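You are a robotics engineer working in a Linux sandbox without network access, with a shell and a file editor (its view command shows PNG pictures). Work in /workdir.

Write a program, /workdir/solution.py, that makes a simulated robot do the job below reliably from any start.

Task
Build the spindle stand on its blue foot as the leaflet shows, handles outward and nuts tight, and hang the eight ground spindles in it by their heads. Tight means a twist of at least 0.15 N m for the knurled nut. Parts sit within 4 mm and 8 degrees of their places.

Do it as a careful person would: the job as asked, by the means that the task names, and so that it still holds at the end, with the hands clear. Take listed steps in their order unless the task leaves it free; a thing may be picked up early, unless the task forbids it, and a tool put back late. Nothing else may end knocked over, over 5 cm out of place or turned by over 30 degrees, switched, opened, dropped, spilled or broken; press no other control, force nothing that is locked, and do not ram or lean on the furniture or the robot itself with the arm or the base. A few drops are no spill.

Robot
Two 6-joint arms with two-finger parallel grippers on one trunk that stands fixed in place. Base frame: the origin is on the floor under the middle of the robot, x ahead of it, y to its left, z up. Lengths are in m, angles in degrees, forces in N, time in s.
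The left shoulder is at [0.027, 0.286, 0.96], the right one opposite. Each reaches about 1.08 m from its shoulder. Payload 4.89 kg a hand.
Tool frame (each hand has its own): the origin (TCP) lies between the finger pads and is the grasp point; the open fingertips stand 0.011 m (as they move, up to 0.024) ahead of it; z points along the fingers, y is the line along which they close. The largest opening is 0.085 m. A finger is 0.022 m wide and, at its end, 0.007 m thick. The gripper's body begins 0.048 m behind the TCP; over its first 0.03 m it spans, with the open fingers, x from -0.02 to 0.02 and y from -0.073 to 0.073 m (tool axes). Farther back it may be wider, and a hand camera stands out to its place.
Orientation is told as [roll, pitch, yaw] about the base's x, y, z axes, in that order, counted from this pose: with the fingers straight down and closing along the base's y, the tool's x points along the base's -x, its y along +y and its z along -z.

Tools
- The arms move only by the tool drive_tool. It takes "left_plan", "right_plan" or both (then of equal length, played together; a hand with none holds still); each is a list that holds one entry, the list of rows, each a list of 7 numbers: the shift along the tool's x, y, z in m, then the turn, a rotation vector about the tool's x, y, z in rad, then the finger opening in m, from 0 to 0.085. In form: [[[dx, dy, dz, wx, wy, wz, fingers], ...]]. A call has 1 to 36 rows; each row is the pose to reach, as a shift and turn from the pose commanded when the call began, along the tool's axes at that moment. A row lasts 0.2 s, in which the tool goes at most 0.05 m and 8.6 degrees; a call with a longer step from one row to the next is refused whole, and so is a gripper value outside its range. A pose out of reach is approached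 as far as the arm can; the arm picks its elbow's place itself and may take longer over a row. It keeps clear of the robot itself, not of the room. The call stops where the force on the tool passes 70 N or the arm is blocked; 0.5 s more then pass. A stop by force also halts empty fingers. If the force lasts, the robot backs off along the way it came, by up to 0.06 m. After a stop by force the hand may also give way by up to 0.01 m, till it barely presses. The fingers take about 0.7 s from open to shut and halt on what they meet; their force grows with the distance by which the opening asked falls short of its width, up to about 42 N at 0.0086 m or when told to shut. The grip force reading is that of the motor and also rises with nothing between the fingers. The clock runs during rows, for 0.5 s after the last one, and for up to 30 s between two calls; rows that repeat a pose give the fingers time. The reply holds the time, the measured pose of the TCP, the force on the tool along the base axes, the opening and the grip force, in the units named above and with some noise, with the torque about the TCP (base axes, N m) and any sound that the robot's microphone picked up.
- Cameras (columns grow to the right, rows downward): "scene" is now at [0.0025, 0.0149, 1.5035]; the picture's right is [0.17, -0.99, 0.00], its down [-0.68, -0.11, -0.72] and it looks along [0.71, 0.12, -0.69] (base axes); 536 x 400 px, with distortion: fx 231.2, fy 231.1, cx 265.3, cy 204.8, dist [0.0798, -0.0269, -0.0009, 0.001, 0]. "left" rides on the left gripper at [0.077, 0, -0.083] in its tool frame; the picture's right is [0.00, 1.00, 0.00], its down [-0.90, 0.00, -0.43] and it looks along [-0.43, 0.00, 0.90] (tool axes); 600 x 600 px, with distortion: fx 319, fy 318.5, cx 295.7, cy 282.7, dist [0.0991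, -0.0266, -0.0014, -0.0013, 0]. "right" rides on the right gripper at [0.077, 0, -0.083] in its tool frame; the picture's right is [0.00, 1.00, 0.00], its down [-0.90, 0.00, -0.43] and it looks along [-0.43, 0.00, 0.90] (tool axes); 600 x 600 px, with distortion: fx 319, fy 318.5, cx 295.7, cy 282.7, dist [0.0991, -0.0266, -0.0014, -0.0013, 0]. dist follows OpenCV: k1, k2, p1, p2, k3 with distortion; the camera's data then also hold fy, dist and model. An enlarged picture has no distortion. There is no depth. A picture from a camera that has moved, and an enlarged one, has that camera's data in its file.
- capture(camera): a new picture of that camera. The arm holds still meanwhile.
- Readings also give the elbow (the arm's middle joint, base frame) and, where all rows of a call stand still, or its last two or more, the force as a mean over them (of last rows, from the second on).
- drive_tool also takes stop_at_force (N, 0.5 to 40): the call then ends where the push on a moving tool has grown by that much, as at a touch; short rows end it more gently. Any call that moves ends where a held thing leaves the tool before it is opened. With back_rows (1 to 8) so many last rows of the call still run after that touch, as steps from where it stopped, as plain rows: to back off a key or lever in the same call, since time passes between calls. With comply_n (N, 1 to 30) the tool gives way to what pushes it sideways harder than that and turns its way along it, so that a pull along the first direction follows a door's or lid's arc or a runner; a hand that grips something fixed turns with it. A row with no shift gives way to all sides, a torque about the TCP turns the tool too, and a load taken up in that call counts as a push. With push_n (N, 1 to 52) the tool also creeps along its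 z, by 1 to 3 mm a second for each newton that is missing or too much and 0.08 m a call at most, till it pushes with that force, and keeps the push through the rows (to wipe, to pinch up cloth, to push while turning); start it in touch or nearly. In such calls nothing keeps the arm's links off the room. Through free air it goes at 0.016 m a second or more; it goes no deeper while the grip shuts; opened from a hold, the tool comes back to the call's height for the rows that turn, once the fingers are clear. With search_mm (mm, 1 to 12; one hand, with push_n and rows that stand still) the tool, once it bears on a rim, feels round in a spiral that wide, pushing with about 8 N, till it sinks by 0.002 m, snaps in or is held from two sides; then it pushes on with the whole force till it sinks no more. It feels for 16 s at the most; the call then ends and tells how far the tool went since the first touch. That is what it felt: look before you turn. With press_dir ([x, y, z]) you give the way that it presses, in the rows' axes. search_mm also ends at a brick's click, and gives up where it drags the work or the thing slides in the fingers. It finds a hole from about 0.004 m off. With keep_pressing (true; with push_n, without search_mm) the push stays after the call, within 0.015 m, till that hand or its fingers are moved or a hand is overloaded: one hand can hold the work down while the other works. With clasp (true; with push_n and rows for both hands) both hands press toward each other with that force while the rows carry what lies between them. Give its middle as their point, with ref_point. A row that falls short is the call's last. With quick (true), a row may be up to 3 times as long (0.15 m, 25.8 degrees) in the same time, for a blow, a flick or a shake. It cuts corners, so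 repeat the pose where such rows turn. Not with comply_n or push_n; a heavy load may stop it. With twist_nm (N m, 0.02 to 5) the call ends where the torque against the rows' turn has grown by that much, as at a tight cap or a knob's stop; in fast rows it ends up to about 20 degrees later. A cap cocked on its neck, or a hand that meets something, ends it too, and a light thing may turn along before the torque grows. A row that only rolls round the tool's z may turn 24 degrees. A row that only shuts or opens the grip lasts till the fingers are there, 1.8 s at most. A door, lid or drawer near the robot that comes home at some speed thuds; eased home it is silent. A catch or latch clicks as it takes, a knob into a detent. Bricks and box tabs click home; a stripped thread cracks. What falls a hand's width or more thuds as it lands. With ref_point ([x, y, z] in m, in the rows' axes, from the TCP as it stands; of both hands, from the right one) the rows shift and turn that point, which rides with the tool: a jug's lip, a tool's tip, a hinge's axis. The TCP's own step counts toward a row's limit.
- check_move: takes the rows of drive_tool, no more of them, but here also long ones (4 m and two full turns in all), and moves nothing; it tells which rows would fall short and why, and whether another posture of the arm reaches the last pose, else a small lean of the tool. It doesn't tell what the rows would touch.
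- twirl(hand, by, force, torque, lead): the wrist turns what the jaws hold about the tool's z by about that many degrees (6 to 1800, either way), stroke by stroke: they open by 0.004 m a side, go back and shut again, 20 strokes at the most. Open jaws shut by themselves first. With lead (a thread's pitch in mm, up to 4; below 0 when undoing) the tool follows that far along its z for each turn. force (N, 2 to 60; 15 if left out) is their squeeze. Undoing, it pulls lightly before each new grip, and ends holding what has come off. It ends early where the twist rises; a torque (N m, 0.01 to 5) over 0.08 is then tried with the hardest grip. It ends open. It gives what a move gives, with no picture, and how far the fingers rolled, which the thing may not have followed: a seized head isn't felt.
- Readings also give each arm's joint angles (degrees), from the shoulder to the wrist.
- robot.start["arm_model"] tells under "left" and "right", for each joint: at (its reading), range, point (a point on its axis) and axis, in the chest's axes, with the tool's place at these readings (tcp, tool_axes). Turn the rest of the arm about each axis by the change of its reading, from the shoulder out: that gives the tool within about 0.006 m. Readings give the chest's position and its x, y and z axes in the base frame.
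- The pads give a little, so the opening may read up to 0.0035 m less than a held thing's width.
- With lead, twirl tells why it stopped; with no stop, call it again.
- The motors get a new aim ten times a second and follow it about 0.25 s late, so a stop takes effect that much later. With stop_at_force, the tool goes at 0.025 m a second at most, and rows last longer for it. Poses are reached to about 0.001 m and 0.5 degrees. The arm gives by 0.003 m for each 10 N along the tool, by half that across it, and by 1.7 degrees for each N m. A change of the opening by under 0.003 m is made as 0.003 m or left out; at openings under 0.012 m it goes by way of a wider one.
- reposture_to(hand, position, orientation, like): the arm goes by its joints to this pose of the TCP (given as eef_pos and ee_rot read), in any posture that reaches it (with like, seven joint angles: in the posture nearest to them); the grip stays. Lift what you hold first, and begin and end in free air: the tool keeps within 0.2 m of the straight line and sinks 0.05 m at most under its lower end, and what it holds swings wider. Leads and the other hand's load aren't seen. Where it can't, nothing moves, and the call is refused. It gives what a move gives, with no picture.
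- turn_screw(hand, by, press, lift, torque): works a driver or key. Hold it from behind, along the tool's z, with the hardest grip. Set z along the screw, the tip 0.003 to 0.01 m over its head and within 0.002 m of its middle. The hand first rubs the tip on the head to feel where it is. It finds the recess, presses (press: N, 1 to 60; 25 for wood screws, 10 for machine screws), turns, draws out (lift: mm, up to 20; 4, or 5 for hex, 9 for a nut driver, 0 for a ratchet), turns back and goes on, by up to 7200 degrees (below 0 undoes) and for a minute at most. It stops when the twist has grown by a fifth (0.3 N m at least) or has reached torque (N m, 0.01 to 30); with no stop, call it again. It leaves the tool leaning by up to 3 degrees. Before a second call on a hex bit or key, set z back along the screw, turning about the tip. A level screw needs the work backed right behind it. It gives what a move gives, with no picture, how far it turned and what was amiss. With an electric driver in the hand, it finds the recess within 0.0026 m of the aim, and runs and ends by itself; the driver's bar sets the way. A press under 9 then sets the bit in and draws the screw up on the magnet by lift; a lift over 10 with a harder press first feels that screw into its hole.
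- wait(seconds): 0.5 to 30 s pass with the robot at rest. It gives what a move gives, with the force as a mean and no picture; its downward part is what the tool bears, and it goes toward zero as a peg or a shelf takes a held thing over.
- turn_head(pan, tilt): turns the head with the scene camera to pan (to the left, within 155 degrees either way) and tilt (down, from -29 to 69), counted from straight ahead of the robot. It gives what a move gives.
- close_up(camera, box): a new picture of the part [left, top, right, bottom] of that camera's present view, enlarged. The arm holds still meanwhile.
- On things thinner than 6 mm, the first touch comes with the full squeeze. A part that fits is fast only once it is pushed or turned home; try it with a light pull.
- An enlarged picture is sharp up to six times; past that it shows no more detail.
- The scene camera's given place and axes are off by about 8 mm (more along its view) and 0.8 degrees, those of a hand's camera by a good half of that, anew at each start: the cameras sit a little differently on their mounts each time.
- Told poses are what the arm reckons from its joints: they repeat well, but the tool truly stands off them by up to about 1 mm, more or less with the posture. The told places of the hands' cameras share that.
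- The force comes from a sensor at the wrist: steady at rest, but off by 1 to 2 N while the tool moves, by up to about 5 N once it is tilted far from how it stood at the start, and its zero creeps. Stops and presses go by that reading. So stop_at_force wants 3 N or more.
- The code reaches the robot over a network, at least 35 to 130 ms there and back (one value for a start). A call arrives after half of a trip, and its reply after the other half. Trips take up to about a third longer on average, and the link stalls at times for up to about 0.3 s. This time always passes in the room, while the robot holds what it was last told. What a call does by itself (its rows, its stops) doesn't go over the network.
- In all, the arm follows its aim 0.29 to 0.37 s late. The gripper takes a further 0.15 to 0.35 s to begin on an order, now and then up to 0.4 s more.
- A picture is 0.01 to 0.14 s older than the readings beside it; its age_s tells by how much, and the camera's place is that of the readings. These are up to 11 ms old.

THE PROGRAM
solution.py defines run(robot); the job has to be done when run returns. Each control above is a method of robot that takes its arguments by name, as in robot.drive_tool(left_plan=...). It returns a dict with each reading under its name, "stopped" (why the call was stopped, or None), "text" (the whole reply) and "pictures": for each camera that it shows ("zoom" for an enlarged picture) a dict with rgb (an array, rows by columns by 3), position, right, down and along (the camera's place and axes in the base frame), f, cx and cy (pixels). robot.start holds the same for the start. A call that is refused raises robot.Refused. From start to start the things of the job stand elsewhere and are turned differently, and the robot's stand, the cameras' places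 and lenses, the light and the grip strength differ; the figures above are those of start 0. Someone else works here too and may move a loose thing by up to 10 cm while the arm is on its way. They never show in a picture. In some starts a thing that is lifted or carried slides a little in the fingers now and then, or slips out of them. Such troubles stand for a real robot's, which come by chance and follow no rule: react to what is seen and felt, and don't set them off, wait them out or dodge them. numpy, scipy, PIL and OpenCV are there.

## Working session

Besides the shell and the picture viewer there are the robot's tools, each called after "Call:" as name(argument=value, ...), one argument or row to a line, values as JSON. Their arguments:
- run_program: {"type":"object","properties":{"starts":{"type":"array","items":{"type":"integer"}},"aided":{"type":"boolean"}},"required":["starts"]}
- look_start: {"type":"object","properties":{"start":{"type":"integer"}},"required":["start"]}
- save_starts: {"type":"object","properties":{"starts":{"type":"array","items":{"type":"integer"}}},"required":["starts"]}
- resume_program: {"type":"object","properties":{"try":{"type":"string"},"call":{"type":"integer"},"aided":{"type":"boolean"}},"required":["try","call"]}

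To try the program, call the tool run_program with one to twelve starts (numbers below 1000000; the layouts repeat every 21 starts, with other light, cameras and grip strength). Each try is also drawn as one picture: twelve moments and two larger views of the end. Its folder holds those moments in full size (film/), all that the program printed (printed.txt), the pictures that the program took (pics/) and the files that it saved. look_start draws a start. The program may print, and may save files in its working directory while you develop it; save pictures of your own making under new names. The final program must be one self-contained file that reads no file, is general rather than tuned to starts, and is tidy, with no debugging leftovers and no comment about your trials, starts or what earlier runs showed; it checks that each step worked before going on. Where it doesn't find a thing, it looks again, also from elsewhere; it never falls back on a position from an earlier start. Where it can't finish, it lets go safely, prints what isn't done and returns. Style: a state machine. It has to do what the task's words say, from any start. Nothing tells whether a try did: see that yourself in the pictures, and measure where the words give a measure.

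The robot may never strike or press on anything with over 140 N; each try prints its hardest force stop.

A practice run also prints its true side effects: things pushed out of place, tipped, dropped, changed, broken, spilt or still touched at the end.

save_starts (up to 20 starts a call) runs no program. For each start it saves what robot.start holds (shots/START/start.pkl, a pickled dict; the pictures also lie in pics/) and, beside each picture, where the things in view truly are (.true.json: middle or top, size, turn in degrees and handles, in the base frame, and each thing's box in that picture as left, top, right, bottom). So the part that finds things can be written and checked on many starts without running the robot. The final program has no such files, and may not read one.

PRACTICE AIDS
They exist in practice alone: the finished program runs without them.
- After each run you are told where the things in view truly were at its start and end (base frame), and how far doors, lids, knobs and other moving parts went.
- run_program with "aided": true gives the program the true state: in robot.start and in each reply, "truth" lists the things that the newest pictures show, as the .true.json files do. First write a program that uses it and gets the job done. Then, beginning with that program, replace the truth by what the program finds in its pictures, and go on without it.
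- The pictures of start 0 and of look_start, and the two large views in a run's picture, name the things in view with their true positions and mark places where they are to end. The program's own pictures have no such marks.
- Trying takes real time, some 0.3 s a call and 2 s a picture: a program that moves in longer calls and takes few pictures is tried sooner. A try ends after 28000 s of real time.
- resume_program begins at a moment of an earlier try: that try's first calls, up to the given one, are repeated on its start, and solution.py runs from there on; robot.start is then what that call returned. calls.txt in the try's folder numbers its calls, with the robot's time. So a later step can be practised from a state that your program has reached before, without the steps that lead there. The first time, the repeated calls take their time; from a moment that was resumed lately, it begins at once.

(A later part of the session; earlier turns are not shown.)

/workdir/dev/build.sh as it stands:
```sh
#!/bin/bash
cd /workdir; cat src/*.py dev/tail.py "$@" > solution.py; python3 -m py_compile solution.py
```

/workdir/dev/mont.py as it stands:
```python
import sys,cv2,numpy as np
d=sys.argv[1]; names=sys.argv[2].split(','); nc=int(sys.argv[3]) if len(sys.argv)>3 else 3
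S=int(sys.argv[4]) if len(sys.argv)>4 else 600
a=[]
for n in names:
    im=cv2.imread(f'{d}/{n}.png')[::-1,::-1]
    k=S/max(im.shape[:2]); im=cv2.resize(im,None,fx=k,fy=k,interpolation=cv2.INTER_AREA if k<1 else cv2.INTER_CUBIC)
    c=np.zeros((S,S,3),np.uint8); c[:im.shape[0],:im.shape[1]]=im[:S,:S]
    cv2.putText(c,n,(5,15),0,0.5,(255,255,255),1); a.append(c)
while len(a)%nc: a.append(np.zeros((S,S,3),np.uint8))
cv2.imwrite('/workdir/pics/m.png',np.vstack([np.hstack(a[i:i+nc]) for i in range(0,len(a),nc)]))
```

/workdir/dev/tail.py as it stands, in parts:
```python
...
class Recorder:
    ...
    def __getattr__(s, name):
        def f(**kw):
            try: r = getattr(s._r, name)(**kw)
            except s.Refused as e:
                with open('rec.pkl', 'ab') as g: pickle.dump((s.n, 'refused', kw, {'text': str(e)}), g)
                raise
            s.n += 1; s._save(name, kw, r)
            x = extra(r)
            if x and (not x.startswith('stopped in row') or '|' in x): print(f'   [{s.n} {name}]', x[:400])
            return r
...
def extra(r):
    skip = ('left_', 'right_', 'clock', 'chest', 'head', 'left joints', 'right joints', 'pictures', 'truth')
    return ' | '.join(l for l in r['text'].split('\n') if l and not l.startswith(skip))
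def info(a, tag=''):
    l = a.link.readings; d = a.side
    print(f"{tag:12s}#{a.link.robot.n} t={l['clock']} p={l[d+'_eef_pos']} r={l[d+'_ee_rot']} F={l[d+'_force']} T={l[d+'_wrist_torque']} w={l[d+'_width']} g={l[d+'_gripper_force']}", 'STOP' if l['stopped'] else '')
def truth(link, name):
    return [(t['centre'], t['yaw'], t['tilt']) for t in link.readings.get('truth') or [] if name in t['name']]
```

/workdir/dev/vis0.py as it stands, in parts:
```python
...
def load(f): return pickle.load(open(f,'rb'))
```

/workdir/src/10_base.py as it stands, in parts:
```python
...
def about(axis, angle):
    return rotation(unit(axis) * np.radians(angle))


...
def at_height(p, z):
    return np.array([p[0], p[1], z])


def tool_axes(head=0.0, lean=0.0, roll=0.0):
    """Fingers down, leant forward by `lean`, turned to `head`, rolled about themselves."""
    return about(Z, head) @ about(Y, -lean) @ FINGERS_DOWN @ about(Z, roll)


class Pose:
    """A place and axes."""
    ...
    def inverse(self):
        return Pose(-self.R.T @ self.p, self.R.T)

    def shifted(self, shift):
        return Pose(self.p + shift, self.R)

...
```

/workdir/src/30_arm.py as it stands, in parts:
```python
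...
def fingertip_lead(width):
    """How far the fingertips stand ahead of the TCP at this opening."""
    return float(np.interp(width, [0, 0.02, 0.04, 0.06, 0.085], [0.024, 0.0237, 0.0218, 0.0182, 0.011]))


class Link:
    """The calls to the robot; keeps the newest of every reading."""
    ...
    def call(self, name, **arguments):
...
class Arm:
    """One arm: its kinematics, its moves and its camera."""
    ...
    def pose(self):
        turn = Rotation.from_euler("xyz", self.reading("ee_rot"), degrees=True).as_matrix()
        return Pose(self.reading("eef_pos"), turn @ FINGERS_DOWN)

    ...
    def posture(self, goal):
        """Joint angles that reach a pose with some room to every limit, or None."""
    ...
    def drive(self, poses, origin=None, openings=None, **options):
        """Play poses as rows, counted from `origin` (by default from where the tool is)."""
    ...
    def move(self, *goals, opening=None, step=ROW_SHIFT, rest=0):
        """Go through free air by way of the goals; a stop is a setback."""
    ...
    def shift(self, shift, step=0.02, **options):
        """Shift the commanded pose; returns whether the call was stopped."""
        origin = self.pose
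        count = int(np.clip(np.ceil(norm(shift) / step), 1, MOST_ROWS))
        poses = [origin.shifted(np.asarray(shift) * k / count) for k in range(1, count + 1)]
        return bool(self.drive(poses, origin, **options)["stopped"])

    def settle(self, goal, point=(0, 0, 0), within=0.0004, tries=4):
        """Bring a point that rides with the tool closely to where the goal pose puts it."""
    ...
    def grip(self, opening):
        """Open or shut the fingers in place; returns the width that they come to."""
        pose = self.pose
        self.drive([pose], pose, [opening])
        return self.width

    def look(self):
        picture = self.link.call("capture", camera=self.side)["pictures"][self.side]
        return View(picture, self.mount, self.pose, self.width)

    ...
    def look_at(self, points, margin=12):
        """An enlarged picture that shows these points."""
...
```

Call:
run_program(
  starts=[0],
  aided=true,
)

```text
start 0: the program ran to its end; ended at 75 s after 50 calls; force stops 0; side effects: none; picture: runs/006_start0/film.png
truly, at the start (base frame, m): stand foot middle [0.812, 0.118, 0.757], turned -110.0 degrees; hole plate middle [0.883, 0.45, 0.775], turned -84.0 degrees; lifting handle middle [0.703, 0.542, 0.754], turned -136.0 degrees; lifting handle middle [0.737, 0.363, 0.754], turned -84.0 degrees; stand leg middle [0.77, -0.094, 0.83], turned -89.0 degrees; stand leg middle [0.772, -0.154, 0.83], turned -89.0 degrees; stand leg middle [0.773, -0.214, 0.83], turned -89.0 degrees; stand leg middle [0.775, -0.274, 0.83], turned -89.0 degrees; ground spindle middle [0.89, -0.069, 0.772], turned -89.0 degrees; ground spindle middle [0.89, -0.101, 0.772], turned -89.0 degrees; ground spindle middle [0.891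, -0.133, 0.772], turned -89.0 degrees; ground spindle middle [0.892, -0.165, 0.772], turned -89.0 degrees; ground spindle middle [0.893, -0.197, 0.772], turned -89.0 degrees; ground spindle middle [0.893, -0.229, 0.772], turned -89.0 degrees; ground spindle middle [0.894, -0.261, 0.772], turned -89.0 degrees; ground spindle middle [0.895, -0.293, 0.772], turned -89.0 degrees
truly, at the end (base frame, m): stand foot middle [0.757, 0.154, 0.757], turned -87.0 degrees; hole plate middle [0.883, 0.45, 0.775], turned -84.0 degrees; stand leg middle [0.812, 0.062, 0.824], turned -87.0 degrees; stand leg middle [0.772, -0.154, 0.83], turned -89.0 degrees; stand leg middle [0.773, -0.214, 0.83], turned -89.0 degrees; stand leg middle [0.775, -0.274, 0.83], turned -89.0 degrees; ground spindle middle [0.89, -0.069, 0.772], turned -89.0 degrees; ground spindle middle [0.89, -0.101, 0.772], turned -89.0 degrees; ground spindle middle [0.891, -0.133, 0.772], turned -89.0 degrees; ground spindle middle [0.892, -0.165, 0.772], turned -89.0 degrees; ground spindle middle [0.893, -0.197, 0.772], turned -89.0 degrees; ground spindle middle [0.893, -0.229, 0.772], turned -89.0 degrees; ground spindle middle [0.894, -0.261, 0.772], turned -89.0 degrees; ground spindle middle [0.895, -0.293, 0.772], turned -89.0 degrees; knurled nut middle [0.671, -0.101, 0.758], turned 152.0 degrees; knurled nut middle [0.674, -0.146, 0.758], turned -111.0 degrees
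] T=[0.1, 0.21, 0.03] w=0.0239 g=42.0 
slide       #12 t=13.3 p=[0.7284, 0.2199, 0.7763] r=[-0.1, 0.0, 6.4] F=[-1.5, -1.0, 0.0] T=[-0.01, 0.13, -0.68] w=0.0253 g=41.1 
slide       #13 t=15.6 p=[0.6736, 0.1975, 0.7767] r=[-0.1, 0.2, 33.8] F=[-0.5, -1.9, -0.2] T=[-0.18, -0.19, -0.75] w=0.0271 g=41.6 
slide       #14 t=18.8 p=[0.6818, 0.227, 0.7783] r=[0.2, -0.2, 19.7] F=[1.8, 1.3, -4.7] T=[0.16, -0.09, 0.65] w=0.0239 g=41.7 
slide       #15 t=21.1 p=[0.6978, 0.2469, 0.7788] r=[0.2, -0.3, 2.3] F=[2.1, -0.6, -4.4] T=[0.18, -0.1, 0.49] w=0.0239 g=41.9 
lift        #17 t=23.6 p=[0.6986, 0.2472, 0.7821] r=[0.5, -0.2, 2.1] F=[1.9, 0.1, -11.1] T=[0.24, -0.01, 0.41] w=0.0239 g=42.0 
   [22 capture] taken
foot [0.758, 0.156, 0.757] -87.0
   [24 capture] taken
   [26 capture] taken
   [27 close_up] 2.54 times; it has an f, cx and cy of its own
at leg      #29 t=39.7 p=[0.7657, -0.0965, 0.8702] r=[-0.1, -40.1, 1.0] F=[0.1, 0.3, -0.2] T=[-0.06, -0.02, 0.0] w=0.0352 g=0.1 
grip        #30 t=41.2 p=[0.7657, -0.0961, 0.8701] r=[0.3, -40.1, 0.8] F=[0.4, 2.5, 0.0] T=[0.06, 0.03, 0.0] w=0.012 g=41.9 
   [31 capture] taken
lifted      #32 t=42.8 p=[0.766, -0.0965, 0.9112] r=[-0.1, -40.1, 1.0] F=[0.3, 0.7, -1.2] T=[-0.1, -0.03, -0.03] w=0.012 g=42.3 
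w           #33 t=44.4 p=[0.7663, -0.0963, 0.9105] r=[-0.1, -40.1, 1.0] F=[0.8, 0.6, -1.5] T=[-0.1, 0.03, -0.02] w=0.012 g=41.5 
   [34 capture] taken
[0.8141 0.0611 0.7732]
above       #39 t=49.8 p=[0.8085, 0.0615, 0.8966] r=[0.1, -40.0, 3.1] F=[0.5, 0.1, -0.7] T=[-0.05, 0.04, 0.0] w=0.012 g=41.9 
   [40 capture] taken
   [41 close_up] 6.07 times; it has an f, cx and cy of its own
touch       #42 t=51.1 p=[0.8085, 0.0617, 0.893] r=[0.1, -39.9, 3.1] F=[0.6, 0.5, -0.5] T=[-0.1, 0.09, -0.01] w=0.012 g=41.3 STOP
   [43 close_up] 6.07 times; it has an f, cx and cy of its own
   [44 drive_tool] the left tool went since the first touch: [0.0005, 0.0002, -0.0004]
search      #44 t=70.7 p=[0.809, 0.0617, 0.8636] r=[-0.1, -40.0, 2.6] F=[-6.3, -0.2, 7.0] T=[-0.09, 0.19, 0.21] w=0.012 g=41.4 
   [45 close_up] 6.03 times; it has an f, cx and cy of its own
home        #46 t=72.0 p=[0.8089, 0.0615, 0.8635] r=[-0.1, -40.4, 2.7] F=[-2.9, 0.6, -0.1] T=[0.01, -0.09, 0.16] w=0.012 g=42.0 STOP
   [47 close_up] 6.04 times; it has an f, cx and cy of its own
   [50 capture] taken
[([0.812, 0.062, 0.824], -87.0, 0), ([0.772, -0.154, 0.83], -89.0, 0), ([0.773, -0.214, 0.83], -89.0, 0), ([0.775, -0.274, 0.83], -89.0, 0)] [([0.757, 0.154, 0.757], -87.0, 0)]
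```

```bash
cd /workdir; grep -v "taken\|times; it" runs/006_start0/printed.txt | head -8; sed -i "s/'pictures', 'truth')/'pictures', 'truth', 'taken')/; s/if x and (not/if x and name != 'close_up' and (not/" dev/tail.py; python3 dev/mont.py runs/006_start0 i0024_left,i0026_left,i0031_left,i0040_left,i0041_zoom,i0043_zoom,i0045_zoom,i0050_left 4 480
```

```text
foot [0.812, 0.118, 0.757] -110.0
foot [0.812, 0.118, 0.757] -110.0
foot [0.812, 0.118, 0.757] -110.0
foot [0.812, 0.118, 0.757] -110.0
down        #10 t=8.8 p=[0.7983, 0.2219, 0.7786] r=[0.1, -0.1, -20.2] F=[0.0, 0.0, 0.2] T=[-0.01, -0.01, -0.01] w=0.0453 g=0.1 
grip        #11 t=11.0 p=[0.7981, 0.2228, 0.7785] r=[0.2, -0.1, -20.0] F=[0.6, 2.6, 1.1] T=[0.1, 0.21, 0.03] w=0.0239 g=42.0 
slide       #12 t=13.3 p=[0.7284, 0.2199, 0.7763] r=[-0.1, 0.0, 6.4] F=[-1.5, -1.0, 0.0] T=[-0.01, 0.13, -0.68] w=0.0253 g=41.1 
slide       #13 t=15.6 p=[0.6736, 0.1975, 0.7767] r=[-0.1, 0.2, 33.8] F=[-0.5, -1.9, -0.2] T=[-0.18, -0.19, -0.75] w=0.0271 g=41.6 
```

View /workdir/pics/m.png

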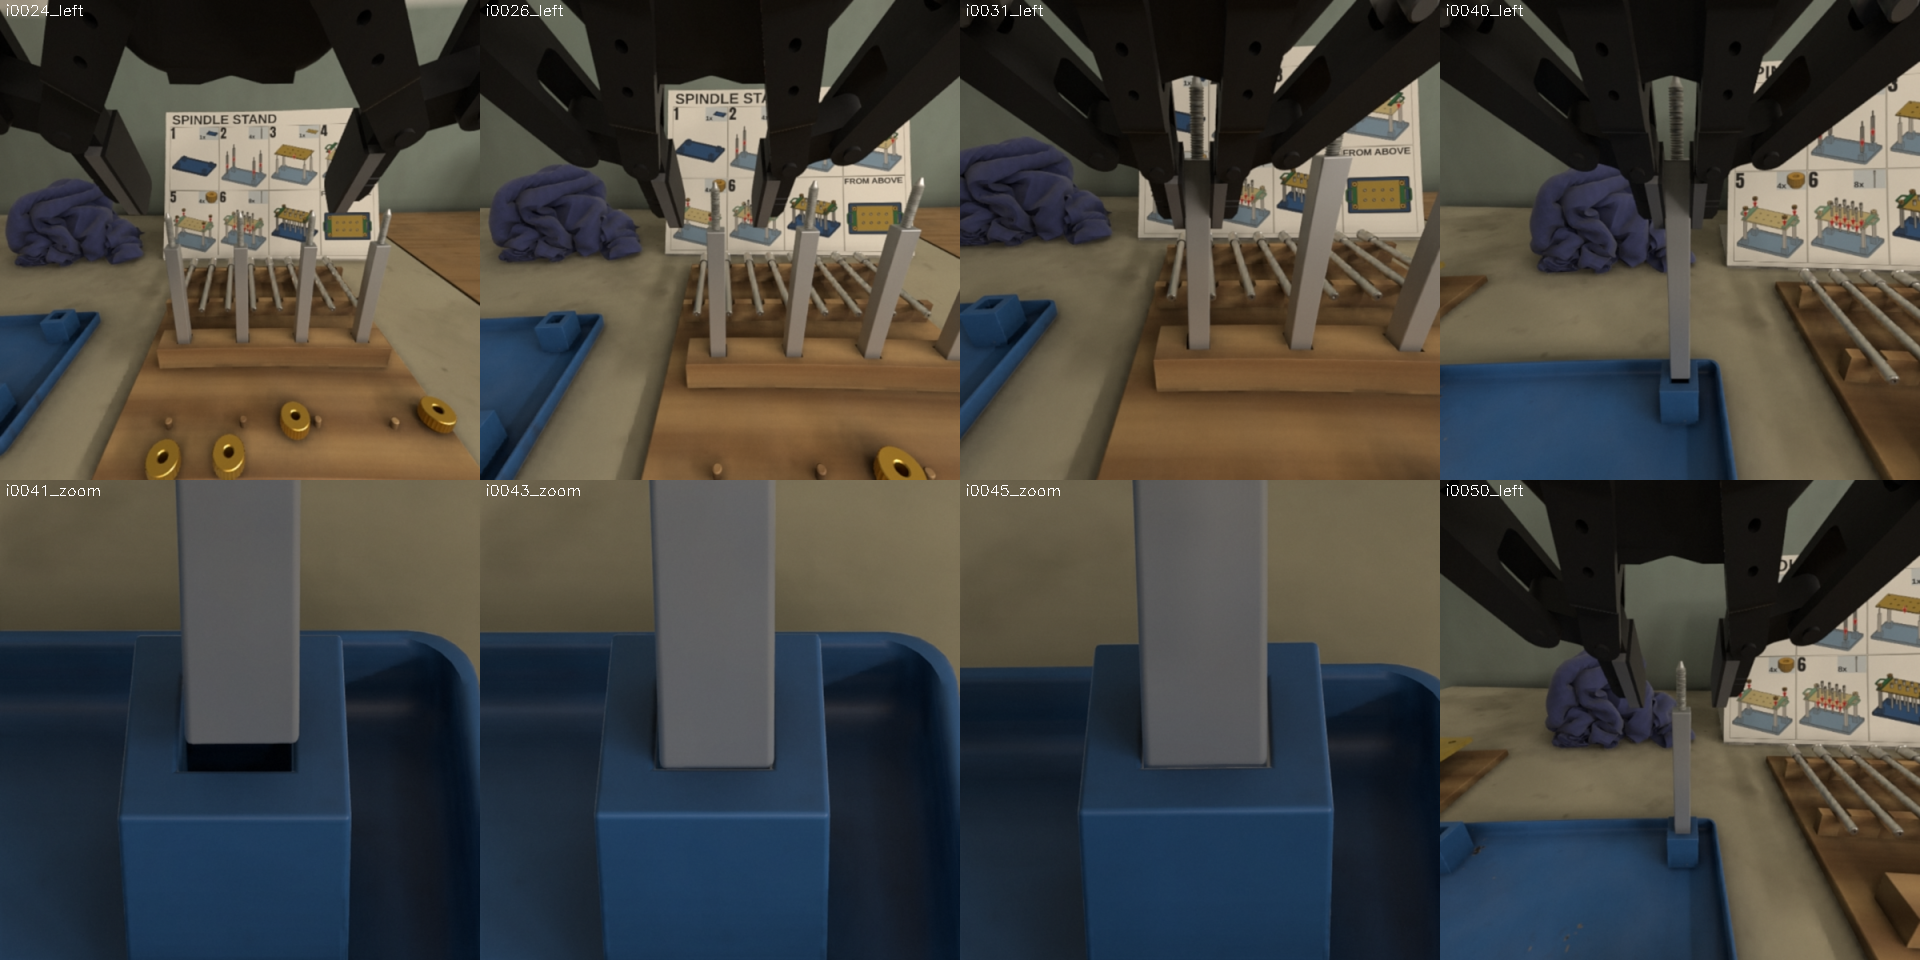

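```bash
cd /workdir; cat >> dev/tail.py <<'E'
def records(folder):
    out = []
    with open(f'/workdir/runs/{folder}/rec.pkl', 'rb') as f:
        while True:
            try: out.append(pickle.load(f))
            except EOFError: return out
def with_pics(folder, r):
    r = dict(r); r['pictures'] = {k: dict(p, rgb=cv2.imread(f'/workdir/runs/{folder}/' + p['rgb'])[:, :, ::-1].copy()) for k, p in r['pictures'].items()}
    return r
class Resumed:
    def __init__(s, robot, folder):
        s._r = robot; s.now = robot.start; s.start = with_pics(folder, records(folder)[0][3]); s.Refused = robot.Refused
    def __getattr__(s, n): return getattr(s._r, n)
def resumed(robot, folder, n):
    r = Resumed(robot, folder); rec = Recorder(r); rec.n = n; link = Link(rec); link.readings.update(r.now)
    return link
E
cat > dev/e2.py <<'E'
def run(robot):
    link=resumed(robot,'006_start0',50); L=Arm(link,'left'); R=Arm(link,'right')
    L.mount=np.r_[np.array([-2.8112,3.3612,-6.7835])/1000,np.radians([0.3903,0.1759,0.4389])]
    off=np.array([0.0012,-0.0026,-0.0008])
    F=Pose(np.array([0.757,0.154,0.774])+off,about(Z,-87))
    for leg,sk in [([0.772,-0.154],[-0.095,0.05]),([0.7735,-0.214],[0.095,-0.05]),([0.775,-0.274],[-0.095,-0.05])]:
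        leg=np.r_[leg,0.88]+off
        T=tool_axes(1,48)
        g=leg-[0,0,0.015]-T[:,2]*0.008
        print('reach',L.posture(Pose(g,T)),L.posture(Pose(g+[0,0,0.06],T)))
        L.move(Pose(at_height(L.pose.p,0.99),L.pose.R),Pose(g-T[:,2]*0.06+[0,0,0.07],T),Pose(g-T[:,2]*0.06,T),opening=0.035); L.look()
        L.settle(Pose(g-T[:,2]*0.04,T)); L.shift(T[:,2]*0.04,stop_at_force=6); info(L,'at leg')
        L.grip(0); info(L,'grip'); L.look()
        tip=L.pose.inverse()(leg-[0,0,0.13])
        L.shift([0,0,0.04],step=0.01); info(L,'lifted')
        s=F([*sk,0]); T=tool_axes(F.yaw+90,48)
        L.move(Pose([0.70,L.pose.p[1],1.05],T),Pose(at_height(s-T@tip,1.05),T),Pose(s+[0,0,0.03]-T@tip,T)); L.settle(Pose(s+[0,0,0.003]-T@tip,T),tip); info(L,'above'); L.look(); L.look_at([s],30)
        L.shift([0,0,-0.012],stop_at_force=4); info(L,'touch'); L.look_at([s],30)
        r=L.drive([L.pose]*2,push_n=10,search_mm=4,press_dir=[float(v) for v in L.pose.R.T@-Z]); info(L,'search'); L.look_at([s],30)
        L.grip(0.035); L.shift(-T[:,2]*0.06); L.look(); print(truth(link,'leg'),truth(link,'foot'))
    info(L,'legs done')
    P=Pose(np.array([0.883,0.45,0.772])+[0.0018,-0.0018,-0.0008],about(Z,6))
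    al=27; T=tool_axes(6,90-al,90); up=T[:,1]*np.sign(T[2,1]); d=0.026
    def tcp(phi,w):
        C=P([0.064,0,0])+P.R@np.array([-np.cos(np.radians(phi)),0,np.sin(np.radians(phi))])*0.128
        return Pose(C+up*w/2-T[:,2]*(fingertip_lead(w)-d),T)
    a=tcp(0,0.085).shifted([0,0,-0.001]); print(a.p,np.degrees(L.posture(a)))
    L.move(Pose([0.68,0.4,1.0],L.pose.R),a.shifted(-P.R[:,0]*0.04+[0,0,0.08]),opening=0.085); L.look()
    L.shift([0,0,-0.08],stop_at_force=5); info(L,'down'); L.look(); link.call('capture',camera='scene')
    L.settle(a.shifted(-P.R[:,0]*0.04)); L.shift(P.R[:,0]*0.04,stop_at_force=5); info(L,'in'); L.look()
    for k in range(3):
        ss=(np.arange(1,7)+6*k)/18; ws=[0.085-0.07*s for s in ss]
        L.drive([tcp((al+1)*s,w) for s,w in zip(ss,ws)],openings=ws); info(L,'lifting'); L.look(); print(truth(link,'plate'))
    L.shift(tcp(al+1,0.006).p-L.pose.p); L.grip(0); info(L,'grip'); L.look(); print(truth(link,'plate'))
    L.shift([0,0,0.06],step=0.01); link.call('wait',seconds=1); info(L,'up'); L.look(); print(truth(link,'plate'))
    L.move(Pose([0.72,0.42,0.96],tool_axes(3,90,90)),step=0.02); link.call('wait',seconds=1); info(L,'flat'); L.look(); print(truth(link,'plate'))
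    link.call('close_up',camera='scene',box=[150,100,290,204])
E
dev/build.sh dev/e2.py
```

```text
(no output)
```

Call:
resume_program(
  try="006_start0",
  call=50,
  aided=true,
)

```text
start 0: the program ran to its end; ended at 209 s after 97 calls; force stops 0; side effects: none; picture: runs/007_start0/film.png
truly, at the start (base frame, m): stand foot middle [0.812, 0.118, 0.757], turned -110.0 degrees; hole plate middle [0.883, 0.45, 0.775], turned -84.0 degrees; lifting handle middle [0.703, 0.542, 0.754], turned -136.0 degrees; lifting handle middle [0.737, 0.363, 0.754], turned -84.0 degrees; stand leg middle [0.77, -0.094, 0.83], turned -89.0 degrees; stand leg middle [0.772, -0.154, 0.83], turned -89.0 degrees; stand leg middle [0.773, -0.214, 0.83], turned -89.0 degrees; stand leg middle [0.775, -0.274, 0.83], turned -89.0 degrees; ground spindle middle [0.89, -0.069, 0.772], turned -89.0 degrees; ground spindle middle [0.89, -0.101, 0.772], turned -89.0 degrees; ground spindle middle [0.891, -0.133, 0.772], turned -89.0 degrees; ground spindle middle [0.892, -0.165, 0.772], turned -89.0 degrees; ground spindle middle [0.893, -0.197, 0.772], turned -89.0 degrees; ground spindle middle [0.893, -0.229, 0.772], turned -89.0 degrees; ground spindle middle [0.894, -0.261, 0.772], turned -89.0 degrees; ground spindle middle [0.895, -0.293, 0.772], turned -89.0 degrees
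truly, at the end (base frame, m): stand foot middle [0.757, 0.154, 0.757], turned -87.0 degrees; hole plate middle [0.917, 0.454, 0.775], turned -84.0 degrees; lifting handle middle [0.737, 0.363, 0.754], turned -84.0 degrees; stand leg middle [0.812, 0.062, 0.824], turned -87.0 degrees; stand leg middle [0.887, 0.259, 0.761], turned -85.0 degrees; stand leg middle [0.712, 0.057, 0.824], turned -87.0 degrees; stand leg middle [0.702, 0.247, 0.824], turned -87.0 degrees; ground spindle middle [0.89, -0.069, 0.772], turned -89.0 degrees; ground spindle middle [0.89, -0.101, 0.772], turned -89.0 degrees; ground spindle middle [0.891, -0.133, 0.772], turned -89.0 degrees; ground spindle middle [0.892, -0.165, 0.772], turned -89.0 degrees; ground spindle middle [0.893, -0.197, 0.772], turned -89.0 degrees; ground spindle middle [0.894, -0.229, 0.772], turned -89.0 degrees; ground spindle middle [0.894, -0.261, 0.772], turned -89.0 degrees; ground spindle middle [0.895, -0.293, 0.772], turned -89.0 degrees; knurled nut middle [0.671, -0.101, 0.758], turned 152.0 degrees
   #104 t=159.0 p=[0.7705, -0.2762, 0.8698] r=[0.4, -47.9, 0.5] F=[0.9, 2.1, 0.2] T=[0.03, 0.05, 0.02] w=0.012 g=41.8 
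lifted      #106 t=160.6 p=[0.7702, -0.277, 0.9097] r=[0.0, -47.8, 0.7] F=[1.1, 0.8, -0.8] T=[-0.12, 0.09, -0.05] w=0.012 g=42.1 
above       #111 t=169.0 p=[0.6963, 0.2451, 0.8965] r=[0.0, -48.2, 3.0] F=[0.6, 0.7, -0.6] T=[-0.13, 0.03, -0.01] w=0.012 g=41.9 
touch       #114 t=170.4 p=[0.6968, 0.2454, 0.8927] r=[0.0, -48.3, 2.9] F=[1.0, 0.4, -0.8] T=[-0.05, -0.08, 0.02] w=0.012 g=41.8 STOP
   [116 drive_tool] the left tool went since the first touch: [0.0003, 0.0006, -0.0059] | stopped in row 2 (left hand): it sank and bears again, or is held from two sides; the commanded pose is now the measured one
search      #116 t=176.1 p=[0.697, 0.2459, 0.864] r=[0.0, -48.3, 3.0] F=[1.1, 1.1, 0.9] T=[-0.06, -0.03, -0.01] w=0.012 g=41.5 STOP
[([0.812, 0.062, 0.824], -87.0, 0), ([0.887, 0.259, 0.761], -85.0, 104), ([0.712, 0.057, 0.824], -87.0, 0), ([0.702, 0.247, 0.824], -87.0, 0)] [([0.757, 0.154, 0.757], -87.0, 0)]
legs done   #120 t=178.8 p=[0.6526, 0.244, 0.9041] r=[0.0, -48.3, 3.0] F=[0.6, 0.5, -0.4] T=[-0.09, -0.01, -0.02] w=0.0347 g=0.1 
[0.8536 0.4449 0.8013] [-13.6155  58.4806  98.165  219.4454  83.2175 -93.4748]
down        #123 t=187.0 p=[0.8137, 0.4402, 0.8005] r=[63.0, 0.0, -84.1] F=[1.2, 1.2, -0.3] T=[-0.11, 0.0, -0.06] w=0.0849 g=0.1 
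in          #130 t=193.1 p=[0.8537, 0.4459, 0.8014] r=[63.0, 0.0, -84.1] F=[0.8, 0.7, -0.2] T=[-0.1, 0.0, 0.01] w=0.0849 g=0.0 
lifting     #132 t=195.1 p=[0.8438, 0.4431, 0.815] r=[63.0, 0.0, -84.1] F=[1.5, 0.7, -1.8] T=[-0.1, -0.03, 0.0] w=0.0623 g=0.4 
[([0.893, 0.451, 0.781], -84.0, 8)]
lifting     #134 t=197.1 p=[0.8407, 0.4436, 0.8278] r=[63.1, 0.0, -84.1] F=[1.0, 1.1, -1.8] T=[-0.11, -0.07, -0.07] w=0.0389 g=0.6 
[([0.911, 0.453, 0.784], -85.0, 18)]
lifting     #136 t=199.1 p=[0.8413, 0.4441, 0.8376] r=[62.8, 0.0, -83.7] F=[1.2, 1.0, -0.6] T=[-0.11, 0.0, -0.04] w=0.0147 g=0.1 
[([0.917, 0.454, 0.775], -84.0, 0)]
grip        #139 t=201.4 p=[0.8392, 0.4427, 0.8328] r=[62.8, 0.0, -83.7] F=[1.3, 0.7, -0.6] T=[-0.08, 0.0, 0.0] w=0.0 g=34.4 
[([0.917, 0.454, 0.775], -84.0, 0)]
up          #142 t=204.9 p=[0.8389, 0.4433, 0.8927] r=[62.8, 0.0, -83.7] F=[0.8, 1.3, -0.9] T=[-0.12, -0.08, -0.08] w=0.0 g=33.5 
[([0.917, 0.454, 0.775], -84.0, 0)]
flat        #145 t=208.7 p=[0.7201, 0.4198, 0.9596] r=[89.9, -0.2, -87.1] F=[1.6, 1.3, -1.0] T=[-0.05, -0.17, -0.08] w=0.0 g=34.0 
[([0.917, 0.454, 0.775], -84.0, 0)]
```

```bash
cd /workdir; head -24 runs/007_start0/printed.txt | cut -c1-330; ls runs/007_start0/i0* | tr '\n' ' ' | sed 's/runs.007_start0.//g'
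```

```text
reach [0.6608 1.0364 1.1006 2.8501 2.0559 0.4945] [0.6608 0.9574 1.0859 2.7565 2.0559 0.4945]
at leg      #55 t=81.8 p=[0.7671, -0.157, 0.8701] r=[0.2, -48.0, 0.8] F=[0.8, 0.5, -0.4] T=[-0.07, 0.02, -0.02] w=0.0347 g=0.1 
grip        #56 t=83.3 p=[0.7671, -0.1566, 0.8702] r=[0.7, -48.0, 0.5] F=[0.9, 2.5, 0.2] T=[0.09, 0.0, 0.0] w=0.012 g=41.4 
lifted      #58 t=84.9 p=[0.7671, -0.1569, 0.91] r=[0.2, -48.0, 0.8] F=[1.1, 0.5, -1.6] T=[-0.09, -0.03, 0.0] w=0.012 g=41.8 
above       #63 t=92.9 p=[0.7964, 0.25, 0.8975] r=[-0.3, -48.2, 3.3] F=[0.9, 0.4, -0.9] T=[-0.1, 0.05, -0.03] w=0.012 g=42.0 
touch       #66 t=94.2 p=[0.7965, 0.2501, 0.8943] r=[-0.3, -48.2, 3.4] F=[1.0, 0.5, -0.1] T=[-0.11, 0.0, -0.01] w=0.012 g=41.7 STOP
   [68 drive_tool] the left tool went since the first touch: [0.0009, -0.0003, -0.0007]
search      #68 t=111.5 p=[0.7974, 0.2498, 0.8933] r=[0.5, -48.0, 1.9] F=[-0.5, 2.6, 7.3] T=[0.17, 0.13, 0.01] w=0.012 g=41.7 
[([0.812, 0.062, 0.824], -87.0, 0), ([0.887, 0.259, 0.761], -85.0, 104), ([0.773, -0.214, 0.83], -89.0, 0), ([0.775, -0.274, 0.83], -89.0, 0)] [([0.757, 0.154, 0.757], -87.0, 0)]
reach [0.7178 1.1465 0.8641 2.6998 2.0926 0.5442] [0.7178 1.0745 0.846  2.6096 2.0926 0.5442]
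at leg      #79 t=124.7 p=[0.7689, -0.217, 0.869] r=[0.2, -47.9, 0.6] F=[0.3, 1.0, -0.7] T=[-0.14, -0.04, -0.04] w=0.0347 g=0.0 
grip        #80 t=126.2 p=[0.7689, -0.2165, 0.8689] r=[0.7, -47.9, 0.3] F=[0.3, 2.7, -0.6] T=[0.05, -0.06, -0.02] w=0.012 g=41.6 
lifted      #82 t=127.8 p=[0.7688, -0.2165, 0.909] r=[0.2, -47.8, 0.6] F=[0.7, 0.6, -1.0] T=[-0.09, 0.01, -0.03] w=0.012 g=42.2 
above       #87 t=135.2 p=[0.7069, 0.0537, 0.896] r=[0.5, -48.2, 2.8] F=[0.6, 0.4, -1.3] T=[-0.07, -0.02, 0.02] w=0.012 g=42.0 
touch       #90 t=136.5 p=[0.707, 0.0537, 0.8931] r=[0.5, -48.3, 2.8] F=[0.9, 0.5, 0.3] T=[-0.11, 0.02, -0.02] w=0.012 g=42.0 STOP
   [92 drive_tool] the left tool went since the first touch: [0.003, 0.0011, -0.0218] | stopped in row 2 (left hand): it sank and bears again, or is held from two sides; the commanded pose is now the measured one
search      #92 t=145.4 p=[0.7091, 0.0549, 0.871] r=[1.2, -48.9, 1.9] F=[0.8, 0.4, -0.3] T=[-0.09, 0.02, 0.09] w=0.012 g=41.1 STOP
[([0.812, 0.062, 0.824], -87.0, 0), ([0.887, 0.259, 0.761], -85.0, 104), ([0.712, 0.057, 0.824], -87.0, 0), ([0.775, -0.274, 0.83], -89.0, 0)] [([0.757, 0.154, 0.757], -87.0, 0)]
reach [0.769  1.3071 0.5239 2.4963 2.1247 0.5906] [0.769  1.2454 0.4944 2.4052 2.1247 0.5906]
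at leg      #103 t=157.5 p=[0.7705, -0.2766, 0.8697] r=[0.1, -47.8, 0.7] F=[0.6, 0.8, 0.1] T=[-0.12, 0.06, -0.05] w=0.0347 g=0.0 
grip        #104 t=159.0 p=[0.7705, -0.2762, 0.8698] r=[0.4, -47.9, 0.5] F=[0.9, 2.1, 0.2] T=[0.03, 0.05, 0.02] w=0.012 g=41.8 
lifted      #106 t=160.6 p=[0.7702, -0.277, 0.9097] r=[0.0, -47.8, 0.7] F=[1.1, 0.8, -0.8] T=[-0.12, 0.09, -0.05] w=0.012 g=42.1 
above       #111 t=169.0 p=[0.6963, 0.2451, 0.8965] r=[0.0, -48.2, 3.0] F=[0.6, 0.7, -0.6] T=[-0.13, 0.03, -0.01] w=0.012 g=41.9 
touch       #114 t=170.4 p=[0.6968, 0.2454, 0.8927] r=[0.0, -48.3, 2.9] F=[1.0, 0.4, -0.8] T=[-0.05, -0.08, 0.02] w=0.012 g=41.8 STOP
i0000_left.png i0000_right.png i0000_scene.png i0052_left.png i0057_left.png i0064_left.png i0065_zoom.png i0067_zoom.png i0069_zoom.png i0072_left.png i0074_left.png i0081_left.png i0088_left.png i0089_zoom.png i0091_zoom.png i0093_zoom.png i0096_left.png i0098_left.png i0105_left.png i0112_left.png i0113_zoom.png i0115_zoom.png i0117_zoom.png i0120_left.png i0122_left.png i0124_left.png i0125_scene.png i0131_left.png i0133_left.png i0135_left.png i0137_left.png i0140_left.png i0143_left.png i0146_left.png i0147_zoom.png 
```

```bash
cd /workdir; python3 dev/mont.py runs/007_start0 i0067_zoom,i0069_zoom,i0091_zoom,i0115_zoom,i0124_left,i0131_left,i0135_left,i0147_zoom 4 440
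```

```text
(no output)
```

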